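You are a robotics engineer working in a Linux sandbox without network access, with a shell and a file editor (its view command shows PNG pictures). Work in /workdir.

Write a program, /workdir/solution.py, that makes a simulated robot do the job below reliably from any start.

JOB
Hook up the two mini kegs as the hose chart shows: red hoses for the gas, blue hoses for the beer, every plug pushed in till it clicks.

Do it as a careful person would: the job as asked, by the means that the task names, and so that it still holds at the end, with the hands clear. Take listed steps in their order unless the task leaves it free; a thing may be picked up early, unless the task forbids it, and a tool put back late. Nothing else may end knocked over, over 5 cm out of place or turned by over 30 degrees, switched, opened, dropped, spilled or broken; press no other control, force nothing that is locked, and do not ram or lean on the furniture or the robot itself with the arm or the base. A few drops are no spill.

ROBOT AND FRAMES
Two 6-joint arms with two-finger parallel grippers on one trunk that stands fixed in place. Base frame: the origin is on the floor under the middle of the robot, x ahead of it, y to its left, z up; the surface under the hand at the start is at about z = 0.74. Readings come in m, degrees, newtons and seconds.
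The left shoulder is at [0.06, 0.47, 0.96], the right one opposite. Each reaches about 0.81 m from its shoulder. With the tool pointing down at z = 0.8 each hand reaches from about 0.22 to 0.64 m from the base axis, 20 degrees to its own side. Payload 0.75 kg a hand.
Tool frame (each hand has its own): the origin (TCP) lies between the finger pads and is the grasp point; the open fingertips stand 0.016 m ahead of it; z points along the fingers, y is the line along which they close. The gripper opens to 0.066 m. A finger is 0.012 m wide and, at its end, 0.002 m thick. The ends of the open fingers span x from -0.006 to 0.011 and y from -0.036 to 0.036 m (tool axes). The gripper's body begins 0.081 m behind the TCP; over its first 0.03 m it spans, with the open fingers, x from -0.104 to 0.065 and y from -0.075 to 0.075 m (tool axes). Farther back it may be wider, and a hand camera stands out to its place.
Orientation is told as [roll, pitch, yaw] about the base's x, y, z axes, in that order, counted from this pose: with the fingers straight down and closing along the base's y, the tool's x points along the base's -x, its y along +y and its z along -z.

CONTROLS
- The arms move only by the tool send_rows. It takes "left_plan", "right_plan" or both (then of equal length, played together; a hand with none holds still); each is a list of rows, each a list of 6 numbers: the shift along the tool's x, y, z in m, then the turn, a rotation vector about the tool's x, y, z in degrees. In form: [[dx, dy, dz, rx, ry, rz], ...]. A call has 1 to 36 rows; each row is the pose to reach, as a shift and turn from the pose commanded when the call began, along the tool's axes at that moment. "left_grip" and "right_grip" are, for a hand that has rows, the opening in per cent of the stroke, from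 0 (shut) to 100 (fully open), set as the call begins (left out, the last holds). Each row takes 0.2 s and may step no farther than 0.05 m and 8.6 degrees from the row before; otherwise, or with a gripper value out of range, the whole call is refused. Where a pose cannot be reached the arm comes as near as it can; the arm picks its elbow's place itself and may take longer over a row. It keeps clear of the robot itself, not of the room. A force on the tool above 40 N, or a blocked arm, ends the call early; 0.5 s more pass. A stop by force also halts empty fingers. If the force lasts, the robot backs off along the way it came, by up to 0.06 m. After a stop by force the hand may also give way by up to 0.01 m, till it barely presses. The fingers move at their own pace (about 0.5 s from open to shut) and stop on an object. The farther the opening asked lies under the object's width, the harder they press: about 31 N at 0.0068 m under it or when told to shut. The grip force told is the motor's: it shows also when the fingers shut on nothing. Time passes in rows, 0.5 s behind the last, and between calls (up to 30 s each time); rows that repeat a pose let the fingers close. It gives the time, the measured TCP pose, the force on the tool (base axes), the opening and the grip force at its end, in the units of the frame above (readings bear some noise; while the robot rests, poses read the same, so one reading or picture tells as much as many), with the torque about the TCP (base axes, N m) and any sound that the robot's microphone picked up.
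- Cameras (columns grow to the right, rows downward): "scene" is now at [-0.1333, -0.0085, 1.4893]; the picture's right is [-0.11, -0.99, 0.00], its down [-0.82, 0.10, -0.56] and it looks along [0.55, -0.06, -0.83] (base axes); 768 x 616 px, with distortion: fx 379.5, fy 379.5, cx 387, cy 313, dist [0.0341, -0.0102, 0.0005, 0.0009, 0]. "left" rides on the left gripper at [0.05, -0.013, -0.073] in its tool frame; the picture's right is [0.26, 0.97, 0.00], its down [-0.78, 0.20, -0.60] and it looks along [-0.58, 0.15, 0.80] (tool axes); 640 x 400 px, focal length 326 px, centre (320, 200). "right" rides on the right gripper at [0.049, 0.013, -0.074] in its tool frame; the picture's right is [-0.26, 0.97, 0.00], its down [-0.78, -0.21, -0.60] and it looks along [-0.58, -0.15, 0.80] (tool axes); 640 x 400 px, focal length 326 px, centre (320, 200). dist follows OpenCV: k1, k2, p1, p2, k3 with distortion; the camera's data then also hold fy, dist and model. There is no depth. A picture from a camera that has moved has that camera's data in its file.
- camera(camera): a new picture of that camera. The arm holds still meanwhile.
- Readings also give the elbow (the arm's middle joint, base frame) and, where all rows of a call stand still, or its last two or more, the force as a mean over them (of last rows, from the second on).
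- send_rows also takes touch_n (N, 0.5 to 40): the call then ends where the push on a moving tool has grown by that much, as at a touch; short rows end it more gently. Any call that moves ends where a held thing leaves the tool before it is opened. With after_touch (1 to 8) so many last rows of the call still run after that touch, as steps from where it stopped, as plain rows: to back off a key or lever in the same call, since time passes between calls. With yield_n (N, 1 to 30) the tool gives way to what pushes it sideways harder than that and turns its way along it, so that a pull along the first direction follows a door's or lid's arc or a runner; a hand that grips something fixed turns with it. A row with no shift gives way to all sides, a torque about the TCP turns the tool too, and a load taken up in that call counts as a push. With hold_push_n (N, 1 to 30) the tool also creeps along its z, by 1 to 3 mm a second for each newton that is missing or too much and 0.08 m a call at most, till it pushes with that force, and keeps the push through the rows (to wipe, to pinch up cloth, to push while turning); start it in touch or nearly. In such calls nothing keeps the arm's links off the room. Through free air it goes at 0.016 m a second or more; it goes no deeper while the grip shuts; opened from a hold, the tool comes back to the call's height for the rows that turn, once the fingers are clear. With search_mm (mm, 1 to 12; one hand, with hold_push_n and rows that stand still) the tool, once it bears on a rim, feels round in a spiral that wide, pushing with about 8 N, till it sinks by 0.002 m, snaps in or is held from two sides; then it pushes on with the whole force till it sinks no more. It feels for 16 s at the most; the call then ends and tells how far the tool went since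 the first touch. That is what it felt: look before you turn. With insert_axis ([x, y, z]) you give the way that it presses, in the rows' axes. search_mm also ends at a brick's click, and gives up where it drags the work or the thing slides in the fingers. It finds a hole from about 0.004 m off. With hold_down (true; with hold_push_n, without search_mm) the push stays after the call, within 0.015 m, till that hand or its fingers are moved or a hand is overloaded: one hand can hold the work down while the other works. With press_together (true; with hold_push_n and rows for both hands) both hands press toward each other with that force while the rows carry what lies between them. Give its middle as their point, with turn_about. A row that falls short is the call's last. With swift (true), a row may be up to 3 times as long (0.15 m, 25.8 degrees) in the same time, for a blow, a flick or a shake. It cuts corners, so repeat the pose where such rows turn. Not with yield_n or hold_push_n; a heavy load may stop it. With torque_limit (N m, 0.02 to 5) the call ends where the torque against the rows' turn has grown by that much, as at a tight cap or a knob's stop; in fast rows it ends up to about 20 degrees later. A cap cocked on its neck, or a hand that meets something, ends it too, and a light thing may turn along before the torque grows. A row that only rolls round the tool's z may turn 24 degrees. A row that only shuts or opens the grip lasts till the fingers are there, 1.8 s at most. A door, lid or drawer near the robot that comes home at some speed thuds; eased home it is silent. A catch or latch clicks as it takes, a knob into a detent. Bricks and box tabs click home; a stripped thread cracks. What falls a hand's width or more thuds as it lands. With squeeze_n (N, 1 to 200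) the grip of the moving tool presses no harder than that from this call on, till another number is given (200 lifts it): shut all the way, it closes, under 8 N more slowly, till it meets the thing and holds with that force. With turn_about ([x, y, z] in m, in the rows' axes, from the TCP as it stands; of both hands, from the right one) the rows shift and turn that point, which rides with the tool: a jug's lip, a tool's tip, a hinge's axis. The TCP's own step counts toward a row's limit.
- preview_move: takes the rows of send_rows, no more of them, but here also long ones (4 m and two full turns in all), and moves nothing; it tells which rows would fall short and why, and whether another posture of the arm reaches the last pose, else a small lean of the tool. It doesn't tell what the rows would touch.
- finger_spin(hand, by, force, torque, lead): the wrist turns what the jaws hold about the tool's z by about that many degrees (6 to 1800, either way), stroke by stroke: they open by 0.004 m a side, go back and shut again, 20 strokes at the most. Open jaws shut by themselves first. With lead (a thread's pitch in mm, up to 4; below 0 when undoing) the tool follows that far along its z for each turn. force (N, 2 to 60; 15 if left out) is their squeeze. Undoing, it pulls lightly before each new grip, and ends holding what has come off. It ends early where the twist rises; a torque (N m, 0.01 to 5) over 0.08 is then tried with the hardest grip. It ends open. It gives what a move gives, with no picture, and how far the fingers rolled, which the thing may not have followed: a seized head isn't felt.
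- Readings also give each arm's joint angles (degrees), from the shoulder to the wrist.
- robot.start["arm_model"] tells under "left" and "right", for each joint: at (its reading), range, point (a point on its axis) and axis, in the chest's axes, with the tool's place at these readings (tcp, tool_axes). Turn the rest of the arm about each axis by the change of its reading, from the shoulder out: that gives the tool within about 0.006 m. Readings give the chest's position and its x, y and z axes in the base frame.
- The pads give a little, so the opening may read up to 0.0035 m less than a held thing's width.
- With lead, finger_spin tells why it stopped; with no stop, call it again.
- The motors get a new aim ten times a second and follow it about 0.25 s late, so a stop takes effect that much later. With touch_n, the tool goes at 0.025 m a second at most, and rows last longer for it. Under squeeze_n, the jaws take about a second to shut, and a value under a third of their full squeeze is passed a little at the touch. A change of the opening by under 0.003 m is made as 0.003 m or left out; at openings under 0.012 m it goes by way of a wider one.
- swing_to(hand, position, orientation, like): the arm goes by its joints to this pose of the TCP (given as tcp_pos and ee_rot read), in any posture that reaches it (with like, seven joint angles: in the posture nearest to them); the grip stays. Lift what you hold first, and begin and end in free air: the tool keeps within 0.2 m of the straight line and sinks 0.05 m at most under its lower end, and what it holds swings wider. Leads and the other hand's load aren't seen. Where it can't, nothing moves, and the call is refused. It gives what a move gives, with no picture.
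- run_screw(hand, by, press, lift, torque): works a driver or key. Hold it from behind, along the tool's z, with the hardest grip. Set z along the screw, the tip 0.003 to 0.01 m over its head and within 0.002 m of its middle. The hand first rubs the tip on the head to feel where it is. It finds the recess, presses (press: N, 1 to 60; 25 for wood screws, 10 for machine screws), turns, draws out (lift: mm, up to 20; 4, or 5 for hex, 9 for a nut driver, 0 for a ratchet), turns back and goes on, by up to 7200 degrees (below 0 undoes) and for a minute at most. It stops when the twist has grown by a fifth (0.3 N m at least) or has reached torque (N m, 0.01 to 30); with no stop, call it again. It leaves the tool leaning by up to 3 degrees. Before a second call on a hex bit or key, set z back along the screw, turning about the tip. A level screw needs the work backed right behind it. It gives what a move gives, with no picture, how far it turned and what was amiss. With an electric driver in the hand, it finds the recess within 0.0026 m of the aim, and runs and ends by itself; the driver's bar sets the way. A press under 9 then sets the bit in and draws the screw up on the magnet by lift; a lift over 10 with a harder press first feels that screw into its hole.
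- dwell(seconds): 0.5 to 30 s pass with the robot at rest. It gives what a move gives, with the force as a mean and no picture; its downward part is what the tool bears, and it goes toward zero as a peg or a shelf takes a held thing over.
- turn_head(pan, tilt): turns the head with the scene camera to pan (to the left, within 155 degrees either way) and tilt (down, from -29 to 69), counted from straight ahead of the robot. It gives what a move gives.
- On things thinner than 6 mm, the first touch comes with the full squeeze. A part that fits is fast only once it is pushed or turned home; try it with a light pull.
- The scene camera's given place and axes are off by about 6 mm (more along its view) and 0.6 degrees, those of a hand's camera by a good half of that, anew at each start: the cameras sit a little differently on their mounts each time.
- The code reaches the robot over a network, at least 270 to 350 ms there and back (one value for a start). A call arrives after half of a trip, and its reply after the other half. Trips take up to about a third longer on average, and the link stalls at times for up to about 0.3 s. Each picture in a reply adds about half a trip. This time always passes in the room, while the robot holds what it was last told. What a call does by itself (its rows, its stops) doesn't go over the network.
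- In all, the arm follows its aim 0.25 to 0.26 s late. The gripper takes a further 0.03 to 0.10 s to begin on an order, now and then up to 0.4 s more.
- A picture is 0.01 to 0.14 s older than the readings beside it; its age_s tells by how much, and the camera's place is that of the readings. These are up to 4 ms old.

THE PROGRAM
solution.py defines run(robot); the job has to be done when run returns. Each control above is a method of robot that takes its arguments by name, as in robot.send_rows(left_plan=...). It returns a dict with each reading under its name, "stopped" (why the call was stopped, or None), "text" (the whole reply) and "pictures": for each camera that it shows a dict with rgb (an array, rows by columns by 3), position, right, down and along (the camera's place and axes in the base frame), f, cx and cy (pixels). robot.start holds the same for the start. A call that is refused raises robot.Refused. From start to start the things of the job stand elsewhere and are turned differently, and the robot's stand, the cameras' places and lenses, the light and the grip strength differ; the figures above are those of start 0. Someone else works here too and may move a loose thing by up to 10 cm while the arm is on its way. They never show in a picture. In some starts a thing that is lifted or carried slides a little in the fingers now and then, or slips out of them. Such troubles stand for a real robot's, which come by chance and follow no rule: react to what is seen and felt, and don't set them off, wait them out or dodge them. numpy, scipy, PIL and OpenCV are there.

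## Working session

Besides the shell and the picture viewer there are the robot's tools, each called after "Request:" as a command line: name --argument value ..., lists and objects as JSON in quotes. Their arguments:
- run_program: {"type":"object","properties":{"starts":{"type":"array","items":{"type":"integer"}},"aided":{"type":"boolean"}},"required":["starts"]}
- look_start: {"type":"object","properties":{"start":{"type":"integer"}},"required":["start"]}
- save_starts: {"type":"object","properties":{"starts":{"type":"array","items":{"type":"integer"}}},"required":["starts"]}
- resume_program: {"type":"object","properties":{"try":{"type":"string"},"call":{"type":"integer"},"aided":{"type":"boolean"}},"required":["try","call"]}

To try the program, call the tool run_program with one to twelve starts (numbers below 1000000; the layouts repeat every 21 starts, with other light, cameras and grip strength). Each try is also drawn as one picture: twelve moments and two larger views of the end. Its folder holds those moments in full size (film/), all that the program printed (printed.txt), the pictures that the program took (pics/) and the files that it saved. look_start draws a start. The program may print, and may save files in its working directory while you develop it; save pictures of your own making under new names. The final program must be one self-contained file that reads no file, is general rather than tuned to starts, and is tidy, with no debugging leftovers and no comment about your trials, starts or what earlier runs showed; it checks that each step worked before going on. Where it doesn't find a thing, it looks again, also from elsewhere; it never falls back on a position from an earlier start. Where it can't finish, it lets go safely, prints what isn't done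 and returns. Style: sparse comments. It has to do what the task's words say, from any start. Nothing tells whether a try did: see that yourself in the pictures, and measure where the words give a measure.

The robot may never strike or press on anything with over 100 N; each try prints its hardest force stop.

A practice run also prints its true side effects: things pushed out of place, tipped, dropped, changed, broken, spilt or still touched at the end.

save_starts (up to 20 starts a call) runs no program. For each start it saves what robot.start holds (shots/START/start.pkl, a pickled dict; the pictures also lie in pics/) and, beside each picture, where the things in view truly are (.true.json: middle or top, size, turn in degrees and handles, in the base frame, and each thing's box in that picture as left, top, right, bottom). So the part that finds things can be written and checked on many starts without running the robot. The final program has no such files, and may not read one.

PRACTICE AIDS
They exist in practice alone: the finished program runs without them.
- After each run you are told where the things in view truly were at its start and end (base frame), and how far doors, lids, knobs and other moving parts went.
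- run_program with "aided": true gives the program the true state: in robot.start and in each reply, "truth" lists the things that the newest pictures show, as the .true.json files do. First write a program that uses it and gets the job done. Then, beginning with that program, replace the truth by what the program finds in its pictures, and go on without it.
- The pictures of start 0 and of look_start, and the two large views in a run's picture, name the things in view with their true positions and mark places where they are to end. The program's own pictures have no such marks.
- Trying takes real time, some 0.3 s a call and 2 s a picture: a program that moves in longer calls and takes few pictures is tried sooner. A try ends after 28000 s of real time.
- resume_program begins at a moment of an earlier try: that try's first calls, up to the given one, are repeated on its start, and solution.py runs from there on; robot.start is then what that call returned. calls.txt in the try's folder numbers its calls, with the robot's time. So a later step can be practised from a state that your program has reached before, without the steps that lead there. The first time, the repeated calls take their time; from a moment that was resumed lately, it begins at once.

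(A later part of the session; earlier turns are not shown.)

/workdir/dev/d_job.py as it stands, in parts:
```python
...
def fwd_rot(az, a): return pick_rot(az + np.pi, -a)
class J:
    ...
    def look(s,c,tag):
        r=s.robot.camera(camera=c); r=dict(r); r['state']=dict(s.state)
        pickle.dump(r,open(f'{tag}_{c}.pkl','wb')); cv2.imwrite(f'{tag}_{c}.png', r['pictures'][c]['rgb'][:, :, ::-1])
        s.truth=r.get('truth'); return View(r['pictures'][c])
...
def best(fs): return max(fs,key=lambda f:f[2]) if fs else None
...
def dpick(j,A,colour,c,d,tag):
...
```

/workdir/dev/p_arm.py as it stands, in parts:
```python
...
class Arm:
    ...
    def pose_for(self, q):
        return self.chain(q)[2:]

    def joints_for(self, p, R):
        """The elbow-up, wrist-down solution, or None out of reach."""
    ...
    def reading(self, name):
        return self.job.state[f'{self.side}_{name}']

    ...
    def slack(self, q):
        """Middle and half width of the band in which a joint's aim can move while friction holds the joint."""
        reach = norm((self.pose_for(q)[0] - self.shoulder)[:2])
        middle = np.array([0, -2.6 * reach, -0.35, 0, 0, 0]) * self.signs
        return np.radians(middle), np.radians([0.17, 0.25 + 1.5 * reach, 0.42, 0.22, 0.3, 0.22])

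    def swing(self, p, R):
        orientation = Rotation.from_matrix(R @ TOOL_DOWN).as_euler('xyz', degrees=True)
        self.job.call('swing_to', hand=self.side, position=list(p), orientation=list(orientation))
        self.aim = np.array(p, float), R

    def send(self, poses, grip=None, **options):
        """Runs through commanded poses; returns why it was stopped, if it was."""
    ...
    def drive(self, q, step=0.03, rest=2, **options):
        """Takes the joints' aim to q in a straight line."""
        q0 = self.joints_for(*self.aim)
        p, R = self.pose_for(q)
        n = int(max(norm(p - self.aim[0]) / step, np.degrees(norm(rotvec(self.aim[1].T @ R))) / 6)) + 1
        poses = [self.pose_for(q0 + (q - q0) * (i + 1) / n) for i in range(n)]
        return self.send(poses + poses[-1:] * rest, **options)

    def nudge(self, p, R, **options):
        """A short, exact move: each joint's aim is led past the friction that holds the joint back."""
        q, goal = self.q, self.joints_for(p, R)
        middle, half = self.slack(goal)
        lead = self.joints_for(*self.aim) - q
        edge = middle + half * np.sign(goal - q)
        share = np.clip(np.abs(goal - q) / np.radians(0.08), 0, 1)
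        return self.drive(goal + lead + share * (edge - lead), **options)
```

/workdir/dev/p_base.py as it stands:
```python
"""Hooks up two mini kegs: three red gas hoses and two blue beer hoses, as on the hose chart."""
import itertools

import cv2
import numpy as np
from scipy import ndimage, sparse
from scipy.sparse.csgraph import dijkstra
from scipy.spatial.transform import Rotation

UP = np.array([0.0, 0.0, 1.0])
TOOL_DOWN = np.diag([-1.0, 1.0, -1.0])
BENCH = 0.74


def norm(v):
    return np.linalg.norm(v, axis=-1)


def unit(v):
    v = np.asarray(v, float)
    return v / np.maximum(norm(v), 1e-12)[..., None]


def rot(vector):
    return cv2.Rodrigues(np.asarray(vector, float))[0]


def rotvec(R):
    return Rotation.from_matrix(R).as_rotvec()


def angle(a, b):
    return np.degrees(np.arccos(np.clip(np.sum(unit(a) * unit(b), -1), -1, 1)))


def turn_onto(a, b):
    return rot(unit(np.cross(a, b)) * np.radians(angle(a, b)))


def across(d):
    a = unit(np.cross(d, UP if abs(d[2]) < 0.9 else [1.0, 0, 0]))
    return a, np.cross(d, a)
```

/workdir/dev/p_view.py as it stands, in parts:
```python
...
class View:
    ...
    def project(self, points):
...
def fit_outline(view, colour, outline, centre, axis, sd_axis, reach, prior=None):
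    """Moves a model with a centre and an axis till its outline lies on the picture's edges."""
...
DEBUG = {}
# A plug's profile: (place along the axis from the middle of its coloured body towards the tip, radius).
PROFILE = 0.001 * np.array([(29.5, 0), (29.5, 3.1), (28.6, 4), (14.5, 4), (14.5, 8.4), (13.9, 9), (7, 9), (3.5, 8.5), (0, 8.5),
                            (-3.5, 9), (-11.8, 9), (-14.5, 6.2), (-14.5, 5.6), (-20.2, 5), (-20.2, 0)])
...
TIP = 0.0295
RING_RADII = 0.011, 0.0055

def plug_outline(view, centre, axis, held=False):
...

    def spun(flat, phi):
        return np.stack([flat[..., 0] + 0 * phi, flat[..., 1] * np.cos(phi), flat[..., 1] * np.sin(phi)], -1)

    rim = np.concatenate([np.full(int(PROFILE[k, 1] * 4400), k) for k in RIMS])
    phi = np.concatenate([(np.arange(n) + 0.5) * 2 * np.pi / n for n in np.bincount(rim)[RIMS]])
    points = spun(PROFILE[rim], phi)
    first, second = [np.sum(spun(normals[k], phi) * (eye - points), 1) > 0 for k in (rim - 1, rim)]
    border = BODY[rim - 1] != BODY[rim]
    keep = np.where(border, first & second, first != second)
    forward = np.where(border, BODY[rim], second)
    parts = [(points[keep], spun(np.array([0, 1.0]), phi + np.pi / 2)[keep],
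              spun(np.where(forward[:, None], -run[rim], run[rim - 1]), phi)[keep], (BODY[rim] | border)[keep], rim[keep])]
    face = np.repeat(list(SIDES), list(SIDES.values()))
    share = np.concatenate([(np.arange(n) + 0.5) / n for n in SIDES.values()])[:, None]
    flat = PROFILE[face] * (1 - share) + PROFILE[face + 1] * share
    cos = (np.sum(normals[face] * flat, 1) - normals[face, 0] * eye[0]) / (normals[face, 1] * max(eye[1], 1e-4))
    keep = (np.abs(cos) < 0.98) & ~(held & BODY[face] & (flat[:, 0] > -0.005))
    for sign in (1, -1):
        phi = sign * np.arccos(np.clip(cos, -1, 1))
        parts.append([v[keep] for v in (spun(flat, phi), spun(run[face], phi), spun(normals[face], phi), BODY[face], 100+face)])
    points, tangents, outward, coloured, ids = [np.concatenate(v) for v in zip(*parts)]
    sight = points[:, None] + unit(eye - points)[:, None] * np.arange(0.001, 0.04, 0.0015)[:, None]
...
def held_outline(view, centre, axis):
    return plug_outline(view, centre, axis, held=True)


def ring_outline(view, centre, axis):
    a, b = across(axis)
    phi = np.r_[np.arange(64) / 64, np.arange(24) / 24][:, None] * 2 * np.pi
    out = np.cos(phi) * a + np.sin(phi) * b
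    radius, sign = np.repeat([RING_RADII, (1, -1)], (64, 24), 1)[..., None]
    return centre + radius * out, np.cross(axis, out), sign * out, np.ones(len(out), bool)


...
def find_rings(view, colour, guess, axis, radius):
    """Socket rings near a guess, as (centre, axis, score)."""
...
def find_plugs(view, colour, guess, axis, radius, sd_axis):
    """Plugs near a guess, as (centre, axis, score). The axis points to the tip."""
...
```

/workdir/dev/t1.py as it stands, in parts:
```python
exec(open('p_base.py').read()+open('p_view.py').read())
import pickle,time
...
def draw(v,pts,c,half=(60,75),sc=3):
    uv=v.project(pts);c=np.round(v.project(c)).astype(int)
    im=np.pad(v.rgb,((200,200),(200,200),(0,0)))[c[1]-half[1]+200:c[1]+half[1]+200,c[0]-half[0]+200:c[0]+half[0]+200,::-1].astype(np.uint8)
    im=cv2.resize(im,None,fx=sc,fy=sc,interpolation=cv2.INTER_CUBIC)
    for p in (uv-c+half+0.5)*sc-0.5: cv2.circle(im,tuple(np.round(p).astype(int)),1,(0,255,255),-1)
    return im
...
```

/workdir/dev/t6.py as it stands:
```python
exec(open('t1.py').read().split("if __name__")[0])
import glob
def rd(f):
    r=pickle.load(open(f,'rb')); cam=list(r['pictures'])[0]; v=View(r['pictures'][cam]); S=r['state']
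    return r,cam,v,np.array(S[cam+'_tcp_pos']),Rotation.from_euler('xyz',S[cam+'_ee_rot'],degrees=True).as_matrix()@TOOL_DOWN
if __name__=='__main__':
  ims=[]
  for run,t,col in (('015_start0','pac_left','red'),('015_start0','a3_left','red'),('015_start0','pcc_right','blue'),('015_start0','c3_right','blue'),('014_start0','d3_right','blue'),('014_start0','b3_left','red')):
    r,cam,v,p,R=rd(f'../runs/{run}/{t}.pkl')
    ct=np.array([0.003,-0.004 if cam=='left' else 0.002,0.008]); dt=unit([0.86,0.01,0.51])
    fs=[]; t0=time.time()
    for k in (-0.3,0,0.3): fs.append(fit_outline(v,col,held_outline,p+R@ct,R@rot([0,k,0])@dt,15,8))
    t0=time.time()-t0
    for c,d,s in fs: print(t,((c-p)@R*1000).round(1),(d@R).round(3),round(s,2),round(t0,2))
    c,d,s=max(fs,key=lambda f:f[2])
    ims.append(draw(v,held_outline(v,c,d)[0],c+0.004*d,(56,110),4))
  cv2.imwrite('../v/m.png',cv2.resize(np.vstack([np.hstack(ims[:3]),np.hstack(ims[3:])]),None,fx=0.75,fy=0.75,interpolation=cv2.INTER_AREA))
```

View /workdir/v/m.png

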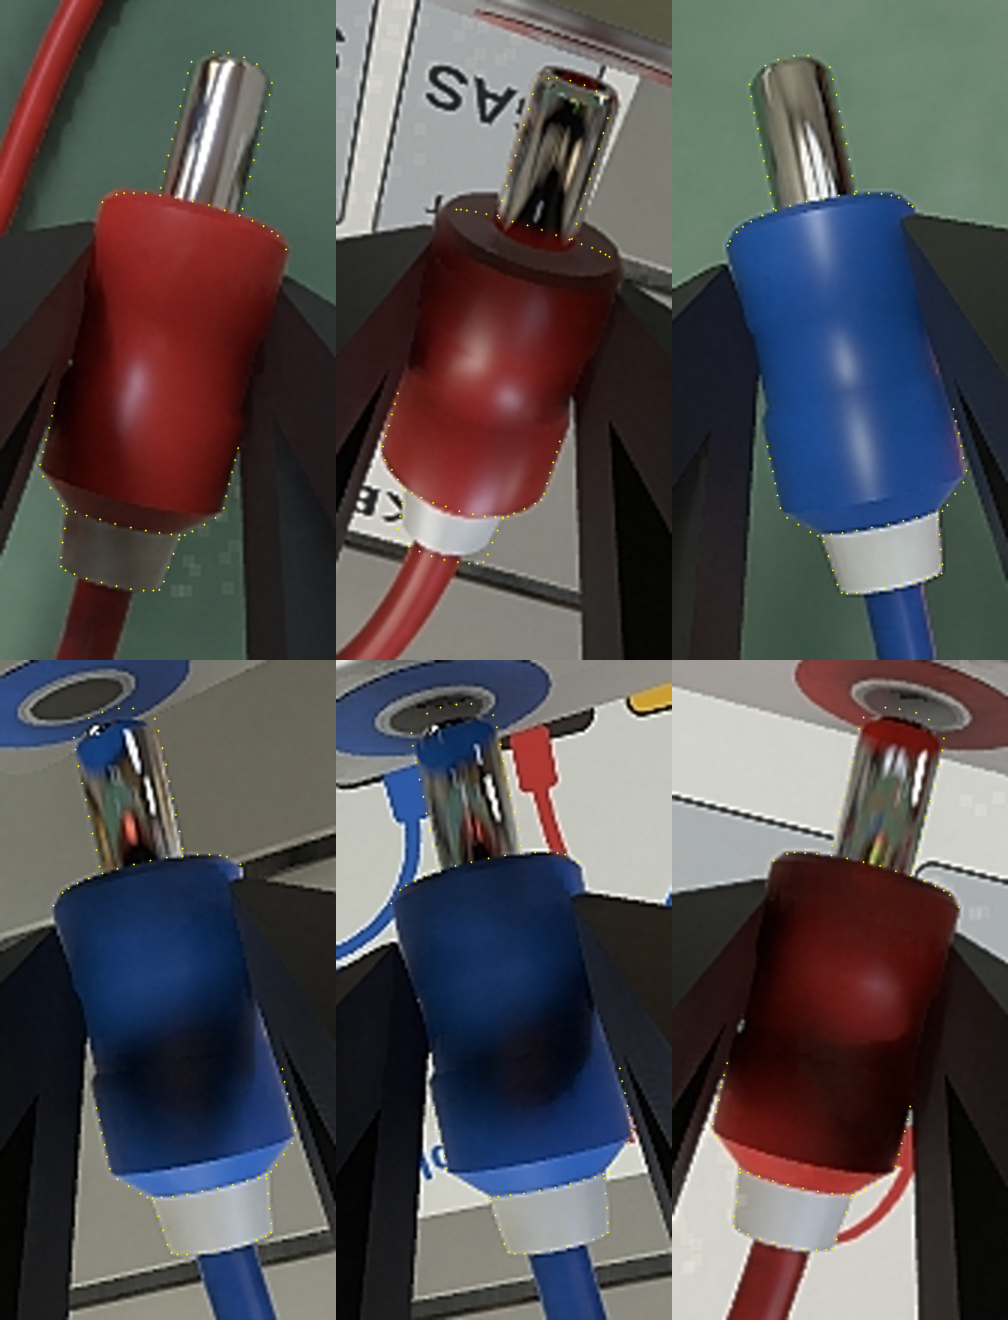

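```bash
cd /workdir/dev; cat > t7.py <<'E'
exec(open('t6.py').read().split("if __name__=='__main__':\n  ims")[0])
PROFILE[:2,0]=0.0287; PROFILE[2,0]=0.0278; PROFILE[1,1]=0.0029; PROFILE[2:4,1]=0.0038
data=[]
for f,col,b in pickle.load(open('fits.pkl','rb')):
    r,cam,v,p,R=rd(f)
    if norm(b[0]-v.pos)<0.15 and b[2]>0.85: data.append([f,v,col,plug_outline,b[0],b[1]])
for f in sorted(sum([glob.glob(f'../runs/{r}/{t}_*.pkl') for r in ('012_start0','014_start0','015_start0') for t in ('p?c','?0','?1')],[])):
    r,cam,v,p,R=rd(f); col='red' if cam=='left' else 'blue'
    if '015_start0/a' in f: continue
    data.append([f,v,col,held_outline,p+R@[0.003,-0.004 if cam=='left' else 0.002,0.008],R@unit([0.86,0.01,0.51])])
for f in sorted(glob.glob('../runs/014_start0/p?[ab]_*.pkl')):
    r,cam,v,p,R=rd(f); col='red' if cam=='left' else 'blue'; b=max(find_plugs(v,col,p+[0,0,-0.03],unit([0,1 if cam=='left' else -1,0]),0.03,10),key=lambda f:f[2])
    data.append([f,v,col,plug_outline,b[0],b[1]])
print(len(data))
# parameters -> (vertex, coord) sets
P=[[(0,0),(1,0)],[(1,1)],[(2,0)],[(2,1),(3,1)],[(4,1)],[(5,0)],[(7,1),(8,1)],[(10,0)],[(11,0),(12,0)],[(11,1)],[(12,1)],[(13,0),(14,0)],[(13,1)]]
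for it in range(8):
    H=np.eye(len(P))*1e6; g=np.zeros(len(P)); sc=[]; sw=[]
    for D in data:
        f,v,col,ol,c,d=D; c,d,s=fit_outline(v,col,ol,c,d,15,4); D[4:]=c,d; sc.append(s); sw.append(DEBUG['swell'])
        if s<0.55: continue
        G=DEBUG; pts=G['points']; fr=G['frame']; loc=G['local']; rad=unit(loc*[0,1,1])@fr; uv=v.project(pts)
        ds=np.sum((v.project(pts+1e-5*fr[0])-uv)*G['normal'],1)/1e-5; dr=np.sum((v.project(pts+1e-5*rad)-uv)*G['normal'],1)/1e-5
        W=np.zeros((len(pts),len(PROFILE)))
        for i,k in enumerate(G['ids']):
            if k<100: W[i,k]=1
            else: k-=100; sh=(loc[i,0]-PROFILE[k,0])/(PROFILE[k+1,0]-PROFILE[k,0]); W[i,k]=1-sh; W[i,k+1]=sh
        Jp=np.column_stack([sum(W[:,k]*(ds,dr)[c_] for k,c_ in p) for p in P]); J=G['J']; w=G['match']; e=G['miss']
        A=J.T@(J*w[:,None])+np.diag([1,1,1,1,1,30]); B=J.T@(Jp*w[:,None]); Ai=np.linalg.inv(A)
        H+=Jp.T@(Jp*w[:,None])-B.T@Ai@B; g+=Jp.T@(w*e)-B.T@Ai@(J.T@(w*e))
    x=1.3*np.linalg.solve(H,g)
    for p,dx in zip(P,x):
        for k,c_ in p: PROFILE[k,c_]+=dx
    print(it,np.mean(sc).round(3),np.mean(sw).round(2),np.std(sw).round(2),(x*1000).round(2))
print([tuple(map(float,p)) for p in (PROFILE*1000).round(2)])
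for (f,v,col,ol,c,d),s in zip(data,sc):
    r,cam,v,p,R=rd(f); T=[x['tilt'] for x in r['truth'] if 'plug' in x['name'] and norm(np.array(x['centre'])-c)<0.04]
    if ol is held_outline and '014' in f: print(f[8:-4],((c-p)@R*1000).round(1),np.degrees(np.arctan2((d@R)[2],(d@R)[0])).round(1),np.degrees((d@R)[1]).round(1),round(s,2),T)
print(np.round(sc,2))
E
python3 t7.py
```

```text
60
0 0.77 -0.07 0.03 [-0.6  -0.32 -0.85 -0.05 -0.43 -0.73 -0.12  0.01 -0.23 -0.34  0.25 -0.51  0.01]
1 0.847 -0.01 0.03 [-0.08  0.08  0.   -0.   -0.05 -0.14  0.01 -0.05 -0.08 -0.01  0.02 -0.09  0.01]
2 0.823 -0.0 0.03 [-0.   -0.04  0.03  0.   -0.   -0.03  0.    0.01 -0.01  0.03 -0.03 -0.    0.01]
3 0.848 -0.0 0.03 [-0.01 -0.09 -0.02 -0.   -0.03 -0.06 -0.   -0.02  0.01 -0.01  0.03 -0.01 -0.01]
4 0.848 -0.0 0.03 [ 0.    0.05  0.02  0.    0.01  0.03  0.    0.01 -0.01 -0.01 -0.    0.   -0.  ]
5 0.824 0.0 0.03 [ 0.01 -0.03  0.01  0.    0.01 -0.   -0.    0.01 -0.01  0.03 -0.03  0.    0.01]
6 0.848 -0.0 0.03 [-0.02  0.04 -0.01 -0.   -0.01  0.    0.   -0.01  0.01 -0.02  0.03 -0.01 -0.01]
7 0.848 -0.0 0.03 [ 0.02 -0.05  0.01 -0.   -0.   -0.01 -0.    0.    0.   -0.01  0.    0.    0.  ]
[(28.02, 0.0), (28.02, 2.56), (26.99, 3.74), (14.5, 3.74), (14.5, 7.89), (12.95, 9.0), (7.0, 9.0), (3.5, 8.39), (0.0, 8.39), (-3.5, 9.0), (-11.85, 9.0), (-14.81, 5.87), (-14.81, 5.88), (-20.81, 5.02), (-20.81, 0.0)]
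014_start0/a0_left [ 3.3 -4.3  8.6] 27.1 0.7 0.89 [3]
014_start0/a1_left [ 3.2 -4.2  9. ] 29.8 1.6 0.89 [1]
014_start0/b0_left [ 3.4 -4.2  8.5] 27.1 0.7 0.89 [3]
014_start0/b1_left [ 2.6 -4.7  8.6] 27.5 0.8 0.81 [1]
014_start0/c0_right [2.8 2.1 7.6] 23.3 -0.6 0.85 [7]
014_start0/c1_right [2.7 2.1 7.9] 23.5 -0.7 0.88 [3]
014_start0/d0_right [4.2 2.1 9. ] 29.2 1.1 0.81 [2]
014_start0/d1_right [4.9 2.1 8.2] 28.7 1.4 0.85 [0]
014_start0/pac_left [ 2.3 -3.6  8.2] 28.4 0.9 0.81 [91]
014_start0/pbc_left [ 2.7 -3.1  7.6] 27.3 0.4 0.72 [91]
014_start0/pcc_right [2.2 2.  7.7] 30.6 0.6 0.86 [90]
014_start0/pdc_right [4.4 2.1 8.7] 29.1 1.9 0.91 [91]
[0.86 0.84 0.85 0.83 0.83 0.81 0.79 0.78 0.82 0.85 0.87 0.83 0.81 0.79 0.8  0.86 0.89 0.83 0.87 0.87 0.88 0.9  0.9  0.88 0.77 0.9  0.91 0.87 0.85 0.77 0.81
 0.88 0.91 0.89 0.89 0.89 0.81 0.85 0.88 0.81 0.85 0.81 0.72 0.86 0.91 0.9  0.86 0.88 0.89 0.84 0.7  0.87 0.84 0.81 0.84 0.82 0.86 0.89 0.87 0.9 ]
```

```bash
cd /workdir/dev; python3 - <<'E'
s=open('p_view.py').read()
i=s.index('PROFILE = '); k=s.index('RING_RADII = ')
s=s[:i]+'''PROFILE = 0.001 * np.array([(28, 0), (28, 2.6), (27, 3.75), (14.5, 3.75), (14.5, 7.9), (13, 9), (7, 9), (3.5, 8.4),
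                            (0, 8.4), (-3.5, 9), (-11.85, 9), (-14.8, 5.9), (-20.8, 5), (-20.8, 0)])
BODY = (np.arange(13) >= 3) & (np.arange(13) <= 10)
RIMS = np.array([1, 2, 3, 4, 5, 10, 11, 12])
SIDES = {2: 9, 5: 6, 7: 2, 9: 7, 10: 3, 11: 4}
TIP = PROFILE[0, 0]
'''+s[k:]
open('p_view.py','w').write(s)
s=open('p_arm.py').read()
i=s.index('    def nudge')
s=s[:i]+'''    def trace(self, poses, rest=2, **options):
        """Short, exact moves: each joint's aim is led past the friction that holds the joint back."""
        q = self.q
        lead, aims = self.joints_for(*self.aim) - q, []
        for pose in poses:
            goal = self.joints_for(*pose)
            middle, half = self.slack(goal)
            share = np.clip(np.abs(goal - q) / np.radians(0.06), 0, 1)
            lead = lead + share * (middle + half * np.sign(goal - q) - lead)
            aims.append(self.pose_for(goal + lead))
            q = goal
        return self.send(aims + aims[-1:] * rest, **options)

    def nudge(self, p, R, step=0.02, **options):
        p0, R0 = self.pose
        turn = rotvec(R @ R0.T)
        n = int(max(norm(p - p0) / step, np.degrees(norm(turn)) / 4)) + 1
        return self.trace([(p0 + (p - p0) * t, rot(turn * t) @ R0) for t in np.arange(1, n + 1) / n], **options)
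'''
open('p_arm.py','w').write(s)
E
cat > e9.py <<'E'
def go(A,p,R,**k): return A.drive(A.joints_for(np.array(p,float),R),step=0.04,**k)
def fit_held(v,colour,c,d,R):
    return max((fit_outline(v,colour,held_outline,c,rot(R[:,1]*k)@d,12,6,d) for k in (0,-0.2,0.2)),key=lambda f:f[2])
def see(j,A,colour,S,tag,rad=0.006):
    v=j.look(A.side,tag); p,R=A.pose
    c,d,s=fit_held(v,colour,p+R@S['ct'],R@S['dt'],R); S['ct'],S['dt']=(c-p)@R,d@R
    fs=[f for f in find_rings(v,colour,S['sock'],S['n'],rad) if f[2]>0.5 and norm(f[0]-S['sock'])<rad+0.003]
    if fs: S['sock'],S['n']=best(fs)[:2]
    return c+TIP*d-S['sock'],s,len(fs)
def pose_at(S,R,off):
    R=turn_onto(R@S['dt'],-S['n'])@R
    return S['sock']+off-R@(S['ct']+TIP*S['dt']),R
def trial(j,A,colour,S,az,tag):
    R=fwd_rot(az,1.0); fw=np.array([np.cos(az),np.sin(az),0])
    go(A,*pose_at(S,R,-0.15*fw+0.07*UP))
    A.nudge(*pose_at(S,R,-0.04*fw+0.02*UP)); see(j,A,colour,S,tag+'0',0.025)
    A.nudge(*pose_at(S,R,0.012*UP)); see(j,A,colour,S,tag+'1')
    n=S['n']; fw=unit(fw-(fw@n)*n); lf=np.cross(n,fw); B=np.array([fw,lf,n])*1000
    for k,(a,b,wig) in enumerate([(0,0,0),(1,0,0),(-1,0,0),(2,0,0),(-2,0,0),(0,1,0),(0,-1,0),(0,0,1),(1.5,0,1),(-1.5,0,1),(2.5,0,1),(-2.5,0,1)]):
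        off=(a*fw+b*lf)/1000
        A.nudge(*pose_at(S,R,off+0.007*n),step=0.005); A.nudge(*pose_at(S,R,off+0.004*n)); e,s,m=see(j,A,colour,S,tag+'h%d'%k)
        p,Rr=pose_at(S,R,off); A.nudge(p+0.0015*n,Rr); e1=B@(A.pose[0]+A.pose[1]@(S['ct']+TIP*S['dt'])-S['sock'])
        path=[(p+n*h,Rr) for h in (0,-0.0015,-0.003)]
        if wig: path+=[(p-0.003*n+min(0.0016,0.0005+0.0001*i)*(np.cos(i*np.pi/4)*fw+np.sin(i*np.pi/4)*lf),Rr) for i in range(20)]+[(p-0.003*n,Rr)]
        A.trace(path+[(p-0.0045*n,Rr),(p-0.006*n,Rr)])
        sock=S['sock'].copy(),S['n'].copy(); d0=S['dt']; e2,s2,m=see(j,A,colour,S,tag+'p%d'%k); S['sock'],S['n']=sock
        e2=B@(A.pose[0]+A.pose[1]@(S['ct']+TIP*S['dt'])-S['sock'])
        T=[t for t in j.truth if 'plug' in t['name'] and norm(np.array(t['centre'])-p)<0.04]
        print(tag,(a,b,wig),'pre',e1.round(1),'end',e2.round(1),'IN ' if e2[2]<-3.3 else '-- ','Fz',A.reading('wrist_force')[2],'piv',angle(d0,S['dt']).round(1),round(s,2),[(t['centre'],t['tilt']) for t in T])
    A.nudge(*pose_at(S,R,0.02*n)); go(A,*pose_at(S,R,-0.15*fw+0.07*UP))
def run(robot):
    j=J(robot); L,R=j.L,j.R
    R.swing([0.25,-0.45,1.1],TOOL_DOWN); L.swing([0.25,0.45,1.1],TOOL_DOWN)
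    for A,col,c,socks in ((L,'red',[0.413,0.242,0.749],[([0.58,0.21,0.822],0),([0.58,0.01,0.92],-0.2)]),(R,'blue',[0.349,-0.435,0.749],[([0.56,-0.22,0.92],0)])):
        ct,dt=dpick(j,A,col,np.array(c),np.array([0,np.sign(c[1]),0.]),'p'+col)
        for k,(sock,az) in enumerate(socks):
            S=dict(ct=ct,dt=dt,sock=np.array(sock),n=UP); trial(j,A,col,S,az,col[0]+str(k)); ct,dt=S['ct'],S['dt']
        A.swing([0.3,0.4*np.sign(c[1]),0.95],TOOL_DOWN)
    print('\n'*30+' '*3000)
E
cat p_base.py p_view.py p_arm.py d_job.py e9.py > ../solution.py
```

```text
(no output)
```

Request:
run_program --starts '[0]' --aided true

```text
start 0: the program crashed; ended at 271 s after 168 calls; force stops 0; side effects: kl red hose1 a is still touched; picture: runs/016_start0/film.png
truly, at the start (base frame, m): red gas hose middle [0.421, 0.007, 0.744]; red plug middle [0.413, 0.248, 0.749], turned -180.0 degrees; red plug middle [0.429, -0.234, 0.749], turned -179.0 degrees; red gas hose middle [0.382, 0.153, 0.744]; red plug middle [0.406, 0.392, 0.749], turned 173.0 degrees; red plug middle [0.358, -0.087, 0.749], turned 173.0 degrees; red gas hose middle [0.282, 0.138, 0.744]; red plug middle [0.273, 0.379, 0.749], turned 176.0 degrees; red plug middle [0.289, -0.103, 0.749], turned 175.0 degrees; blue beer hose middle [0.303, -0.106, 0.744]; blue plug middle [0.329, 0.134, 0.749], turned 168.0 degrees; blue plug middle [0.277, -0.345, 0.749], turned 171.0 degrees; blue beer hose middle [0.347, -0.2, 0.744]; blue plug middle [0.346, 0.041, 0.749], turned -180.0 degrees; blue plug middle [0.349, -0.441, 0.749], turned -180.0 degrees; pale ale tap handle middle [0.528, -0.355, 0.895], turned to 0.0 degrees (shut 0.0, open 35.0)
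truly, at the end (base frame, m): red gas hose middle [0.583, -0.094, 0.903]; red plug middle [0.57, 0.008, 0.947], turned -14.0 degrees; red plug middle [0.464, -0.151, 0.752], turned -96.0 degrees; red gas hose middle [0.382, 0.153, 0.744]; red plug middle [0.406, 0.392, 0.749], turned 172.0 degrees; red plug middle [0.358, -0.087, 0.749], turned 172.0 degrees; red gas hose middle [0.282, 0.138, 0.744]; red plug middle [0.273, 0.379, 0.749], turned 176.0 degrees; red plug middle [0.289, -0.103, 0.749], turned 175.0 degrees; blue beer hose middle [0.303, -0.106, 0.744]; blue plug middle [0.329, 0.134, 0.749], turned 168.0 degrees; blue plug middle [0.277, -0.345, 0.749], turned 171.0 degrees; blue beer hose middle [0.347, -0.2, 0.744]; blue plug middle [0.346, 0.041, 0.749], turned -180.0 degrees; blue plug middle [0.349, -0.441, 0.749], turned -180.0 degrees; pale ale keg middle [0.581, -0.02, 0.831], turned -78.0 degrees
truly, parts that move: pale ale tap handle turns from 0 (shut) to 35 (open) degrees: 0 at the start, 0 to 0 on the way, 0 at the end; stout tap handle turns from 0 (shut) to 35 (open) degrees: 0 at the start, 0 to 0 on the way, 0 at the end
r1 (2, 0, 0) pre [ 1.2 -1.3  1.7] end [ 4.  -0.2  0.9] --  Fz 6.3 piv 1.6 0.73 [([0.574, 0.006, 0.947], 3)]
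r1 (-2, 0, 0) pre [-3.1 -0.6  2. ] end [-1.2  0.5  1.3] --  Fz 6.8 piv 0.1 0.72 [([0.571, 0.007, 0.947], 4)]
r1 (0, 1, 0) pre [-0.5  0.5  2. ] end [-0.3  0.6  2.5] --  Fz 7.5 piv 0.2 0.69 [([0.572, 0.007, 0.947], 2)]
r1 (0, -1, 0) pre [ 0.5 -1.6  1.1] end [ 0.4 -1.6  2.7] --  Fz 7.1 piv 0.3 0.67 [([0.571, 0.005, 0.947], 2)]
r1 (0, 0, 1) pre [-0.5  0.4  2.9] end [ 1.3 -0.7  2.7] --  Fz 7.4 piv 0.8 0.68 [([0.571, 0.006, 0.947], 2)]
r1 (1.5, 0, 1) pre [ 0.5 -0.2  2.6] end [5.5 1.5 0.2] --  Fz 6.4 piv 4.7 0.68 [([0.575, 0.007, 0.944], 0)]
r1 (-1.5, 0, 1) pre [-1.8 -0.3  1.1] end [-1.7  0.1 -0.6] --  Fz 6.3 piv 0.2 0.82 [([0.573, 0.006, 0.947], 1)]
r1 (2.5, 0, 1) pre [ 2.2 -0.1  2.8] end [ 2.   1.5 -2.4] --  Fz 6.3 piv 0.6 0.82 [([0.576, 0.007, 0.946], 2)]
r1 (-2.5, 0, 1) pre [-3.2  1.   1.4] end [-2.1 -0.3  1.5] --  Fz 7.0 piv 0.2 0.8 [([0.57, 0.008, 0.947], 1)]
Traceback (most recent call last):
  File "solution.py", line 521, in run
    S=dict(ct=ct,dt=dt,sock=np.array(sock),n=UP); trial(j,A,col,S,az,col[0]+str(k)); ct,dt=S['ct'],S['dt']
                                                  ~~~~~^^^^^^^^^^^^^^^^^^^^^^^^^^^^
  File "solution.py", line 514, in trial
    A.nudge(*pose_at(S,R,0.02*n)); go(A,*pose_at(S,R,-0.15*fw+0.07*UP))
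    ~~~~~~~^^^^^^^^^^^^^^^^^^^^^^
  File "solution.py", line 430, in nudge
    return self.trace([(p0 + (p - p0) * t, rot(turn * t) @ R0) for t in np.arange(1, n + 1) / n], **options)
           ~~~~~~~~~~^^^^^^^^^^^^^^^^^^^^^^^^^^^^^^^^^^^^^^^^^^^^^^^^^^^^^^^^^^^^^^^^^^^^^^^^^^^^^^^^^^^^^^^
  File "solution.py", line 424, in trace
    return self.send(aims + aims[-1:] * rest, **options)
           ~~~~~~~~~^^^^^^^^^^^^^^^^^^^^^^^^^^^^^^^^^^^^
  File "solution.py", line 398, in send
    reply = self.job.call('send_rows', **options)
  File "solution.py", line 443, in call
    s.state=getattr(s.robot,name)(**kw); return s.state
            ~~~~~~~~~~~~~~~~~~~~~^^^^^^
Refused: row 1 steps farther than a row can; nothing moved
```

```bash
cd /workdir; grep -v '^ *$' runs/016_start0/printed.txt | cut -c1-420
```

```text
r0 (0, 0, 0) pre [ 0.4 -1.1  2.6] end [ 1.2 -0.7 -1.1] --  Fz 10.7 piv 0.1 0.85 [([0.571, 0.207, 0.845], 1)]
r0 (1, 0, 0) pre [0.8 0.3 1.5] end [ 0.2 -0.2 -1.8] --  Fz 9.0 piv 2.0 0.8 [([0.571, 0.207, 0.844], 1)]
r0 (-1, 0, 0) pre [-2.  -0.2  1.5] end [ 0.8 -1.3 -0.7] --  Fz 10.1 piv 0.5 0.87 [([0.57, 0.206, 0.845], 2)]
r0 (2, 0, 0) pre [2.1 0.  1.2] end [ 4.  -0.7  0.2] --  Fz 8.4 piv 0.7 0.84 [([0.573, 0.207, 0.846], 1)]
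r0 (-2, 0, 0) pre [-2.4  0.2 -0.2] end [-2.7 -1.7 -0.3] --  Fz 8.4 piv 2.3 0.84 [([0.568, 0.205, 0.846], 1)]
r0 (0, 1, 0) pre [-0.6  1.2 -0.4] end [ 0.9 -0.2 -2.1] --  Fz 9.1 piv 0.0 0.82 [([0.57, 0.207, 0.844], 1)]
r0 (0, -1, 0) pre [ 0.4 -1.6  2.3] end [ 3.9 -2.   0.5] --  Fz 8.0 piv 1.8 0.88 [([0.572, 0.205, 0.846], 2)]
r0 (0, 0, 1) pre [-0.1 -0.4  1.9] end [ 0.6 -0.6 -1.8] --  Fz 9.1 piv 1.8 0.85 [([0.571, 0.207, 0.844], 0)]
r0 (1.5, 0, 1) pre [ 1.6 -1.8  2.2] end [ 4.2 -0.3 -0.3] --  Fz 9.8 piv 0.6 0.8 [([0.571, 0.207, 0.845], 2)]
r0 (-1.5, 0, 1) pre [-1.4 -0.9  2.7] end [ 1.2 -1.7  0.8] --  Fz 8.9 piv 0.4 0.82 [([0.568, 0.205, 0.846], 1)]
r0 (2.5, 0, 1) pre [ 2.5 -0.6  1.5] end [ 4.8  0.5 -0.9] --  Fz 10.5 piv 2.0 0.84 [([0.572, 0.207, 0.844], 5)]
r0 (-2.5, 0, 1) pre [-2.5  0.1  1.5] end [-1.5 -1.9  1.7] --  Fz 9.4 piv 1.5 0.67 [([0.565, 0.205, 0.846], 4)]
r1 (0, 0, 0) pre [-0.   1.   1.4] end [0.6 0.5 0.9] --  Fz 6.7 piv 0.1 0.7 [([0.573, 0.006, 0.947], 3)]
r1 (1, 0, 0) pre [0.5 1.1 0.4] end [3.3 0.3 1.1] --  Fz 6.7 piv 2.0 0.71 [([0.573, 0.006, 0.947], 3)]
r1 (-1, 0, 0) pre [-1.1  1.   0.9] end [-1.2 -0.2  0.9] --  Fz 8.0 piv 1.1 0.7 [([0.572, 0.006, 0.947], 3)]
r1 (2, 0, 0) pre [ 1.2 -1.3  1.7] end [ 4.  -0.2  0.9] --  Fz 6.3 piv 1.6 0.73 [([0.574, 0.006, 0.947], 3)]
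r1 (-2, 0, 0) pre [-3.1 -0.6  2. ] end [-1.2  0.5  1.3] --  Fz 6.8 piv 0.1 0.72 [([0.571, 0.007, 0.947], 4)]
r1 (0, 1, 0) pre [-0.5  0.5  2. ] end [-0.3  0.6  2.5] --  Fz 7.5 piv 0.2 0.69 [([0.572, 0.007, 0.947], 2)]
r1 (0, -1, 0) pre [ 0.5 -1.6  1.1] end [ 0.4 -1.6  2.7] --  Fz 7.1 piv 0.3 0.67 [([0.571, 0.005, 0.947], 2)]
r1 (0, 0, 1) pre [-0.5  0.4  2.9] end [ 1.3 -0.7  2.7] --  Fz 7.4 piv 0.8 0.68 [([0.571, 0.006, 0.947], 2)]
r1 (1.5, 0, 1) pre [ 0.5 -0.2  2.6] end [5.5 1.5 0.2] --  Fz 6.4 piv 4.7 0.68 [([0.575, 0.007, 0.944], 0)]
r1 (-1.5, 0, 1) pre [-1.8 -0.3  1.1] end [-1.7  0.1 -0.6] --  Fz 6.3 piv 0.2 0.82 [([0.573, 0.006, 0.947], 1)]
r1 (2.5, 0, 1) pre [ 2.2 -0.1  2.8] end [ 2.   1.5 -2.4] --  Fz 6.3 piv 0.6 0.82 [([0.576, 0.007, 0.946], 2)]
r1 (-2.5, 0, 1) pre [-3.2  1.   1.4] end [-2.1 -0.3  1.5] --  Fz 7.0 piv 0.2 0.8 [([0.57, 0.008, 0.947], 1)]
Traceback (most recent call last):
  File "solution.py", line 521, in run
    S=dict(ct=ct,dt=dt,sock=np.array(sock),n=UP); trial(j,A,col,S,az,col[0]+str(k)); ct,dt=S['ct'],S['dt']
                                                  ~~~~~^^^^^^^^^^^^^^^^^^^^^^^^^^^^
  File "solution.py", line 514, in trial
    A.nudge(*pose_at(S,R,0.02*n)); go(A,*pose_at(S,R,-0.15*fw+0.07*UP))
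    ~~~~~~~^^^^^^^^^^^^^^^^^^^^^^
  File "solution.py", line 430, in nudge
    return self.trace([(p0 + (p - p0) * t, rot(turn * t) @ R0) for t in np.arange(1, n + 1) / n], **options)
           ~~~~~~~~~~^^^^^^^^^^^^^^^^^^^^^^^^^^^^^^^^^^^^^^^^^^^^^^^^^^^^^^^^^^^^^^^^^^^^^^^^^^^^^^^^^^^^^^^
  File "solution.py", line 424, in trace
    return self.send(aims + aims[-1:] * rest, **options)
           ~~~~~~~~~^^^^^^^^^^^^^^^^^^^^^^^^^^^^^^^^^^^^
  File "solution.py", line 398, in send
    reply = self.job.call('send_rows', **options)
  File "solution.py", line 443, in call
    s.state=getattr(s.robot,name)(**kw); return s.state
            ~~~~~~~~~~~~~~~~~~~~~^^^^^^
Refused: row 1 steps farther than a row can; nothing moved
```

```bash
cd /workdir/dev; cat > t8.py <<'E'
exec(open('t6.py').read().split("if __name__=='__main__':\n  ims")[0])
ims=[]
for t,sock in (('r01',[0.5815,0.2113,0.822]),('r0h0',None),('r0p5',None),('r10',[0.583,0.01,0.92]),('r11',None),('r1h0',None),('r1p0',None),('r1h9',None),('r1h10',None)):
    r,cam,v,p,R=rd(f'../runs/016_start0/{t}_left.pkl'); col='red'
    if sock: S=np.array(sock)
    ct=np.array([0.003,-0.004,0.008]); dt=unit([0.86,0.01,0.51])
    fs=[fit_outline(v,col,held_outline,p+R@ct,R@rot([0,k,0])@dt,15,8) for k in (-0.3,-0.15,0,0.15,0.3)]
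    c,d,s=max(fs,key=lambda f:f[2]); rs=find_rings(v,col,S,UP,0.02); rc,n,sc=max(rs,key=lambda f:f[2]); S=rc
    T=[(x['centre'],x['tilt']) for x in r['truth'] if 'plug' in x['name'] and norm(np.array(x['centre'])-c)<0.04]
    print(t,[(np.degrees(np.arctan2((d@R)[2],(d@R)[0])).round(1).item(),round(s,2)) for c,d,s in fs],((c-p)@R*1000).round(1),'ring',rc,np.degrees(n[:2]).round(1),round(sc,2),'rel',np.degrees(-d[:2]-n[:2]).round(1),T)
    if t in('r0p5','r11','r1h0','r1p0'): ims.append(draw(v,np.vstack([held_outline(v,c,d)[0],ring_outline(v,rc,n)[0]]),c+0.012*d,(56,130),3))
cv2.imwrite('../v/m.png',np.hstack(ims))
E
python3 t8.py
```

```text
r01 [(25.9, 0.85), (25.6, 0.85), (25.8, 0.86), (25.8, 0.85), (25.1, 0.86)] [ 3.  -4.1  8.7] ring [0.5812 0.2107 0.8234] [-2.4 -0.5] 0.59 rel [ 0.2 -1.3] [([0.57, 0.208, 0.86], 1)]
r0h0 [(25.1, 0.86), (25.1, 0.86), (25.2, 0.85), (25.1, 0.85), (25.1, 0.85)] [ 3.2 -4.1  8.3] ring [0.5815 0.2106 0.8232] [-2.7 -0.6] 0.81 rel [0.7 0.8] [([0.569, 0.207, 0.85], 1)]
r0p5 [(24.3, 0.85), (24.3, 0.85), (24.4, 0.85), (24.3, 0.85), (24.3, 0.85)] [ 2.6 -4.1  9.4] ring [0.5555 0.2157 0.8277] [-1.2 -1. ] 0.07 rel [-2.2  0.8] [([0.57, 0.207, 0.844], 1)]
r10 [(17.3, 0.7), (17.2, 0.7), (17.1, 0.68), (17.3, 0.69), (17.2, 0.7)] [ 0.6 -3.7 11.5] ring [0.586  0.0133 0.9208] [-1.9 -0.5] 0.9 rel [3.7 0.9] [([0.527, 0.014, 0.965], 6)]
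r11 [(18.2, 0.7), (17.1, 0.69), (18.4, 0.7), (18.1, 0.7), (18.1, 0.71)] [ 0.3 -3.9 11.8] ring [0.5862 0.0111 0.9204] [-1.1 -0.4] 0.52 rel [-1.5  0.4] [([0.572, 0.008, 0.959], 2)]
r1h0 [(17.7, 0.7), (18.0, 0.7), (17.9, 0.71), (18.0, 0.7), (17.9, 0.7)] [ 0.2 -3.7 11.6] ring [0.6094 0.0275 0.9127] [-0.3  0.9] 0.01 rel [-0.6 -0.8] [([0.572, 0.006, 0.953], 4)]
r1p0 [(18.4, 0.72), (18.3, 0.72), (18.2, 0.72), (18.5, 0.72), (18.2, 0.72)] [ 0.2 -3.9 11.9] ring [0.5718 0.0212 0.9207] [-1.5  1.8] 0.07 rel [-0.4 -2.2] [([0.573, 0.006, 0.947], 3)]
r1h9 [(23.4, 0.75), (20.8, 0.78), (20.7, 0.81), (20.6, 0.82), (20.6, 0.82)] [ 1.7 -3.8 10.1] ring [0.5761 0.0394 0.9128] [ 0.9 -1. ] 0.02 rel [-4.3  1.2] [([0.569, 0.008, 0.948], 0)]
r1h10 [(23.9, 0.75), (20.7, 0.82), (20.7, 0.82), (20.7, 0.82), (20.7, 0.81)] [ 1.9 -4.1 10.2] ring [0.5987 0.0484 0.9275] [-5.9 -1.2] 0.06 rel [5.1 1. ] [([0.577, 0.005, 0.951], 2)]
```

View /workdir/v/m.png

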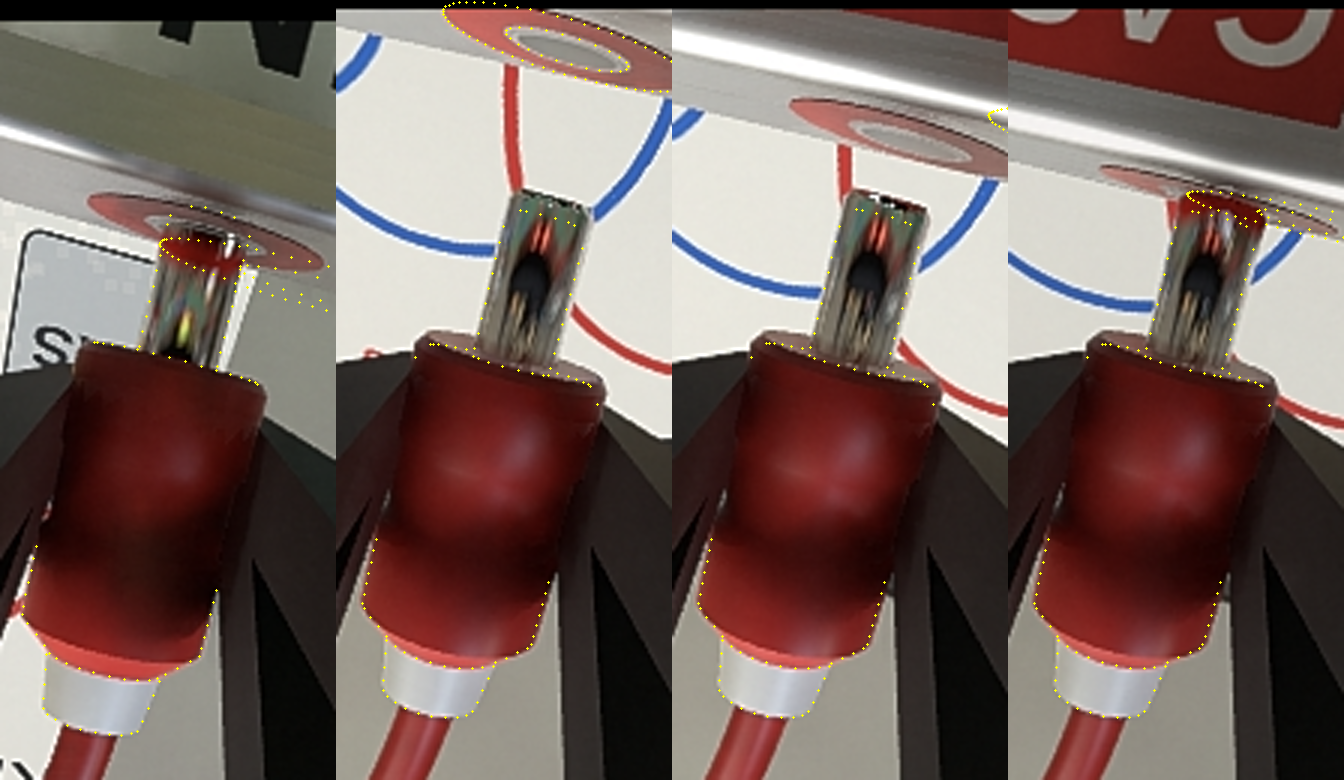

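```bash
cd /workdir/dev; python3 - <<'E'
s=open('p_view.py').read()
s=s.replace('''    border = BODY[rim - 1] != BODY[rim]
    keep = np.where(border, first & second, first != second)
    forward = np.where(border, BODY[rim], second)
    parts = [(points[keep], spun(np.array([0, 1.0]), phi + np.pi / 2)[keep],
              spun(np.where(forward[:, None], -run[rim], run[rim - 1]), phi)[keep], (BODY[rim] | border)[keep], rim[keep])]
''','''    border = BODY[rim - 1] != BODY[rim]
    keep = np.where(border, first & second, first != second) | (first & second & (rim == 4))
    forward = np.where(border, BODY[rim], second)
    coloured = (BODY[rim] | border) & ~((rim <= 5) & (eye[0] > PROFILE[4, 0]))
    parts = [[v[keep] for v in (points, spun(np.array([0, 1.0]), phi + np.pi / 2),
                                spun(np.where(forward[:, None], -run[rim], run[rim - 1]), phi), coloured, rim)]]
''')
s=s.replace("def ring_outline",'''def fit_held(view, colour, centre, axis, hinge, wide):
    """The plug between the fingers, which may have pivoted about their closing line."""
    ray = unit(centre - view.pos)
    starts = itertools.product((0, -0.15, 0.15, -0.35, 0.35)[:5 if wide else 3], (0, -0.003, 0.003))
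    return max((fit_outline(view, colour, held_outline, centre + ray * far, rot(hinge * turn) @ axis, 15,
                            6 if wide else 3, axis) for turn, far in starts), key=lambda fit: fit[2])


def ring_outline''')
open('p_view.py','w').write(s)
E
cat > t9.py <<'E'
exec(open('t6.py').read().split("if __name__=='__main__':\n  ims")[0])
import sys
for pat in ('016_start0/r0[01]','016_start0/r0h?','016_start0/r1[01]','016_start0/r1h?','014_start0/c?','015_start0/c?','015_start0/a?','014_start0/a?','012_start0/c?'):
  out=[]
  for f in sorted(glob.glob(f'../runs/{pat}_*.pkl')):
    r,cam,v,p,R=rd(f); col='red' if cam=='left' else 'blue'
    c,d,s=fit_held(v,col,p+R@[0.003,-0.004 if cam=='left' else 0.002,0.008],R@unit([0.87,0.01,0.48]),R[:,1],True)
    T=[x['tilt'] for x in r['truth'] if 'plug' in x['name'] and norm(np.array(x['centre'])-c)<0.04]
    ct=(c-p)@R*1000; out.append('(%.1f %.1f %.1f| %.1f %.1f s%.2f t%s)'%(*ct,np.degrees(np.arctan2((d@R)[2],(d@R)[0])),np.degrees((d@R)[1]),s,T[0]))
  print(pat,*out)
E
python3 t9.py
```

```text
016_start0/r0[01] (3.1 -3.7 8.9| 25.0 -0.0 s0.88 t5) (2.9 -4.1 8.8| 25.3 0.9 s0.87 t1)
016_start0/r0h? (3.2 -4.1 8.3| 25.1 0.2 s0.86 t1) (3.4 -4.3 8.6| 23.7 0.2 s0.86 t0) (3.0 -4.0 8.3| 23.0 0.1 s0.87 t1) (3.0 -4.1 9.2| 24.5 0.7 s0.84 t1) (2.3 -4.2 9.2| 24.9 0.5 s0.85 t1) (2.6 -3.9 9.2| 24.4 0.5 s0.82 t2) (3.3 -4.2 8.4| 22.3 0.1 s0.88 t0) (2.9 -4.0 8.5| 22.3 0.1 s0.86 t0) (2.8 -4.0 9.2| 20.7 1.0 s0.84 t1) (2.5 -3.9 8.7| 17.2 0.4 s0.84 t2)
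016_start0/r1[01] (2.8 -4.0 8.7| 13.6 -0.1 s0.86 t6) (2.7 -4.2 8.7| 13.6 -0.2 s0.83 t2)
016_start0/r1h? (2.6 -4.0 8.6| 13.5 -0.1 s0.83 t4) (2.9 -4.0 8.6| 13.5 -0.2 s0.84 t4) (2.8 -4.2 8.5| 13.3 -0.1 s0.84 t5) (2.5 -4.1 8.3| 13.4 -0.2 s0.87 t3) (2.9 -4.1 8.6| 13.5 -0.2 s0.84 t5) (2.9 -4.0 9.2| 10.9 -0.3 s0.83 t7) (3.9 -3.2 9.1| 10.6 -0.2 s0.85 t2) (2.4 -3.8 9.0| 10.7 -0.4 s0.81 t3) (2.4 -4.0 8.7| 10.9 -0.5 s0.84 t3) (1.8 -3.8 10.0| 20.8 -0.2 s0.83 t0)
014_start0/c? (2.8 2.1 7.6| 23.4 -0.6 s0.85 t7) (2.3 2.1 8.4| 25.2 -0.9 s0.85 t3) (3.0 2.1 8.0| 23.1 -0.5 s0.87 t2) (3.4 2.1 7.6| 23.3 -0.5 s0.85 t2) (2.5 2.1 8.0| 23.5 -1.0 s0.74 t2)
015_start0/c? (3.1 1.8 8.0| 31.1 0.4 s0.88 t1) (3.5 2.0 7.5| 29.3 0.8 s0.90 t1) (3.9 2.0 7.7| 29.2 0.9 s0.89 t4) (3.9 2.1 7.5| 29.0 1.0 s0.89 t4) (3.4 1.9 4.6| 13.4 3.4 s0.13 t20) (3.9 1.9 3.6| 18.5 1.2 s0.25 t14)
015_start0/a? (2.2 -4.7 11.8| 0.0 1.2 s0.81 t30) (1.9 -4.4 11.9| -0.1 1.0 s0.79 t20) (2.3 -4.3 11.9| -0.1 1.2 s0.83 t16) (2.4 -4.3 11.5| -0.2 1.1 s0.80 t13) (-0.8 -3.4 17.7| 13.1 3.2 s0.51 t28) (-1.0 -3.7 18.1| 15.8 3.0 s0.53 t27)
014_start0/a? (3.3 -4.3 8.6| 27.2 0.7 s0.89 t3) (3.2 -4.2 9.0| 29.9 1.6 s0.89 t1) (3.5 -3.8 8.5| 27.2 1.1 s0.87 t1) (3.9 -4.0 8.0| 27.2 1.0 s0.90 t1) (3.6 -4.2 8.1| 25.9 0.6 s0.77 t2)
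012_start0/c? (3.1 2.0 6.7| 30.1 0.9 s0.89 t1) (3.2 2.2 7.0| 29.9 0.9 s0.90 t2) (3.3 1.8 6.8| 29.5 1.1 s0.90 t3) (3.6 2.1 7.1| 30.4 0.7 s0.90 t4) (3.2 1.9 6.7| 30.3 0.9 s0.89 t4)
```

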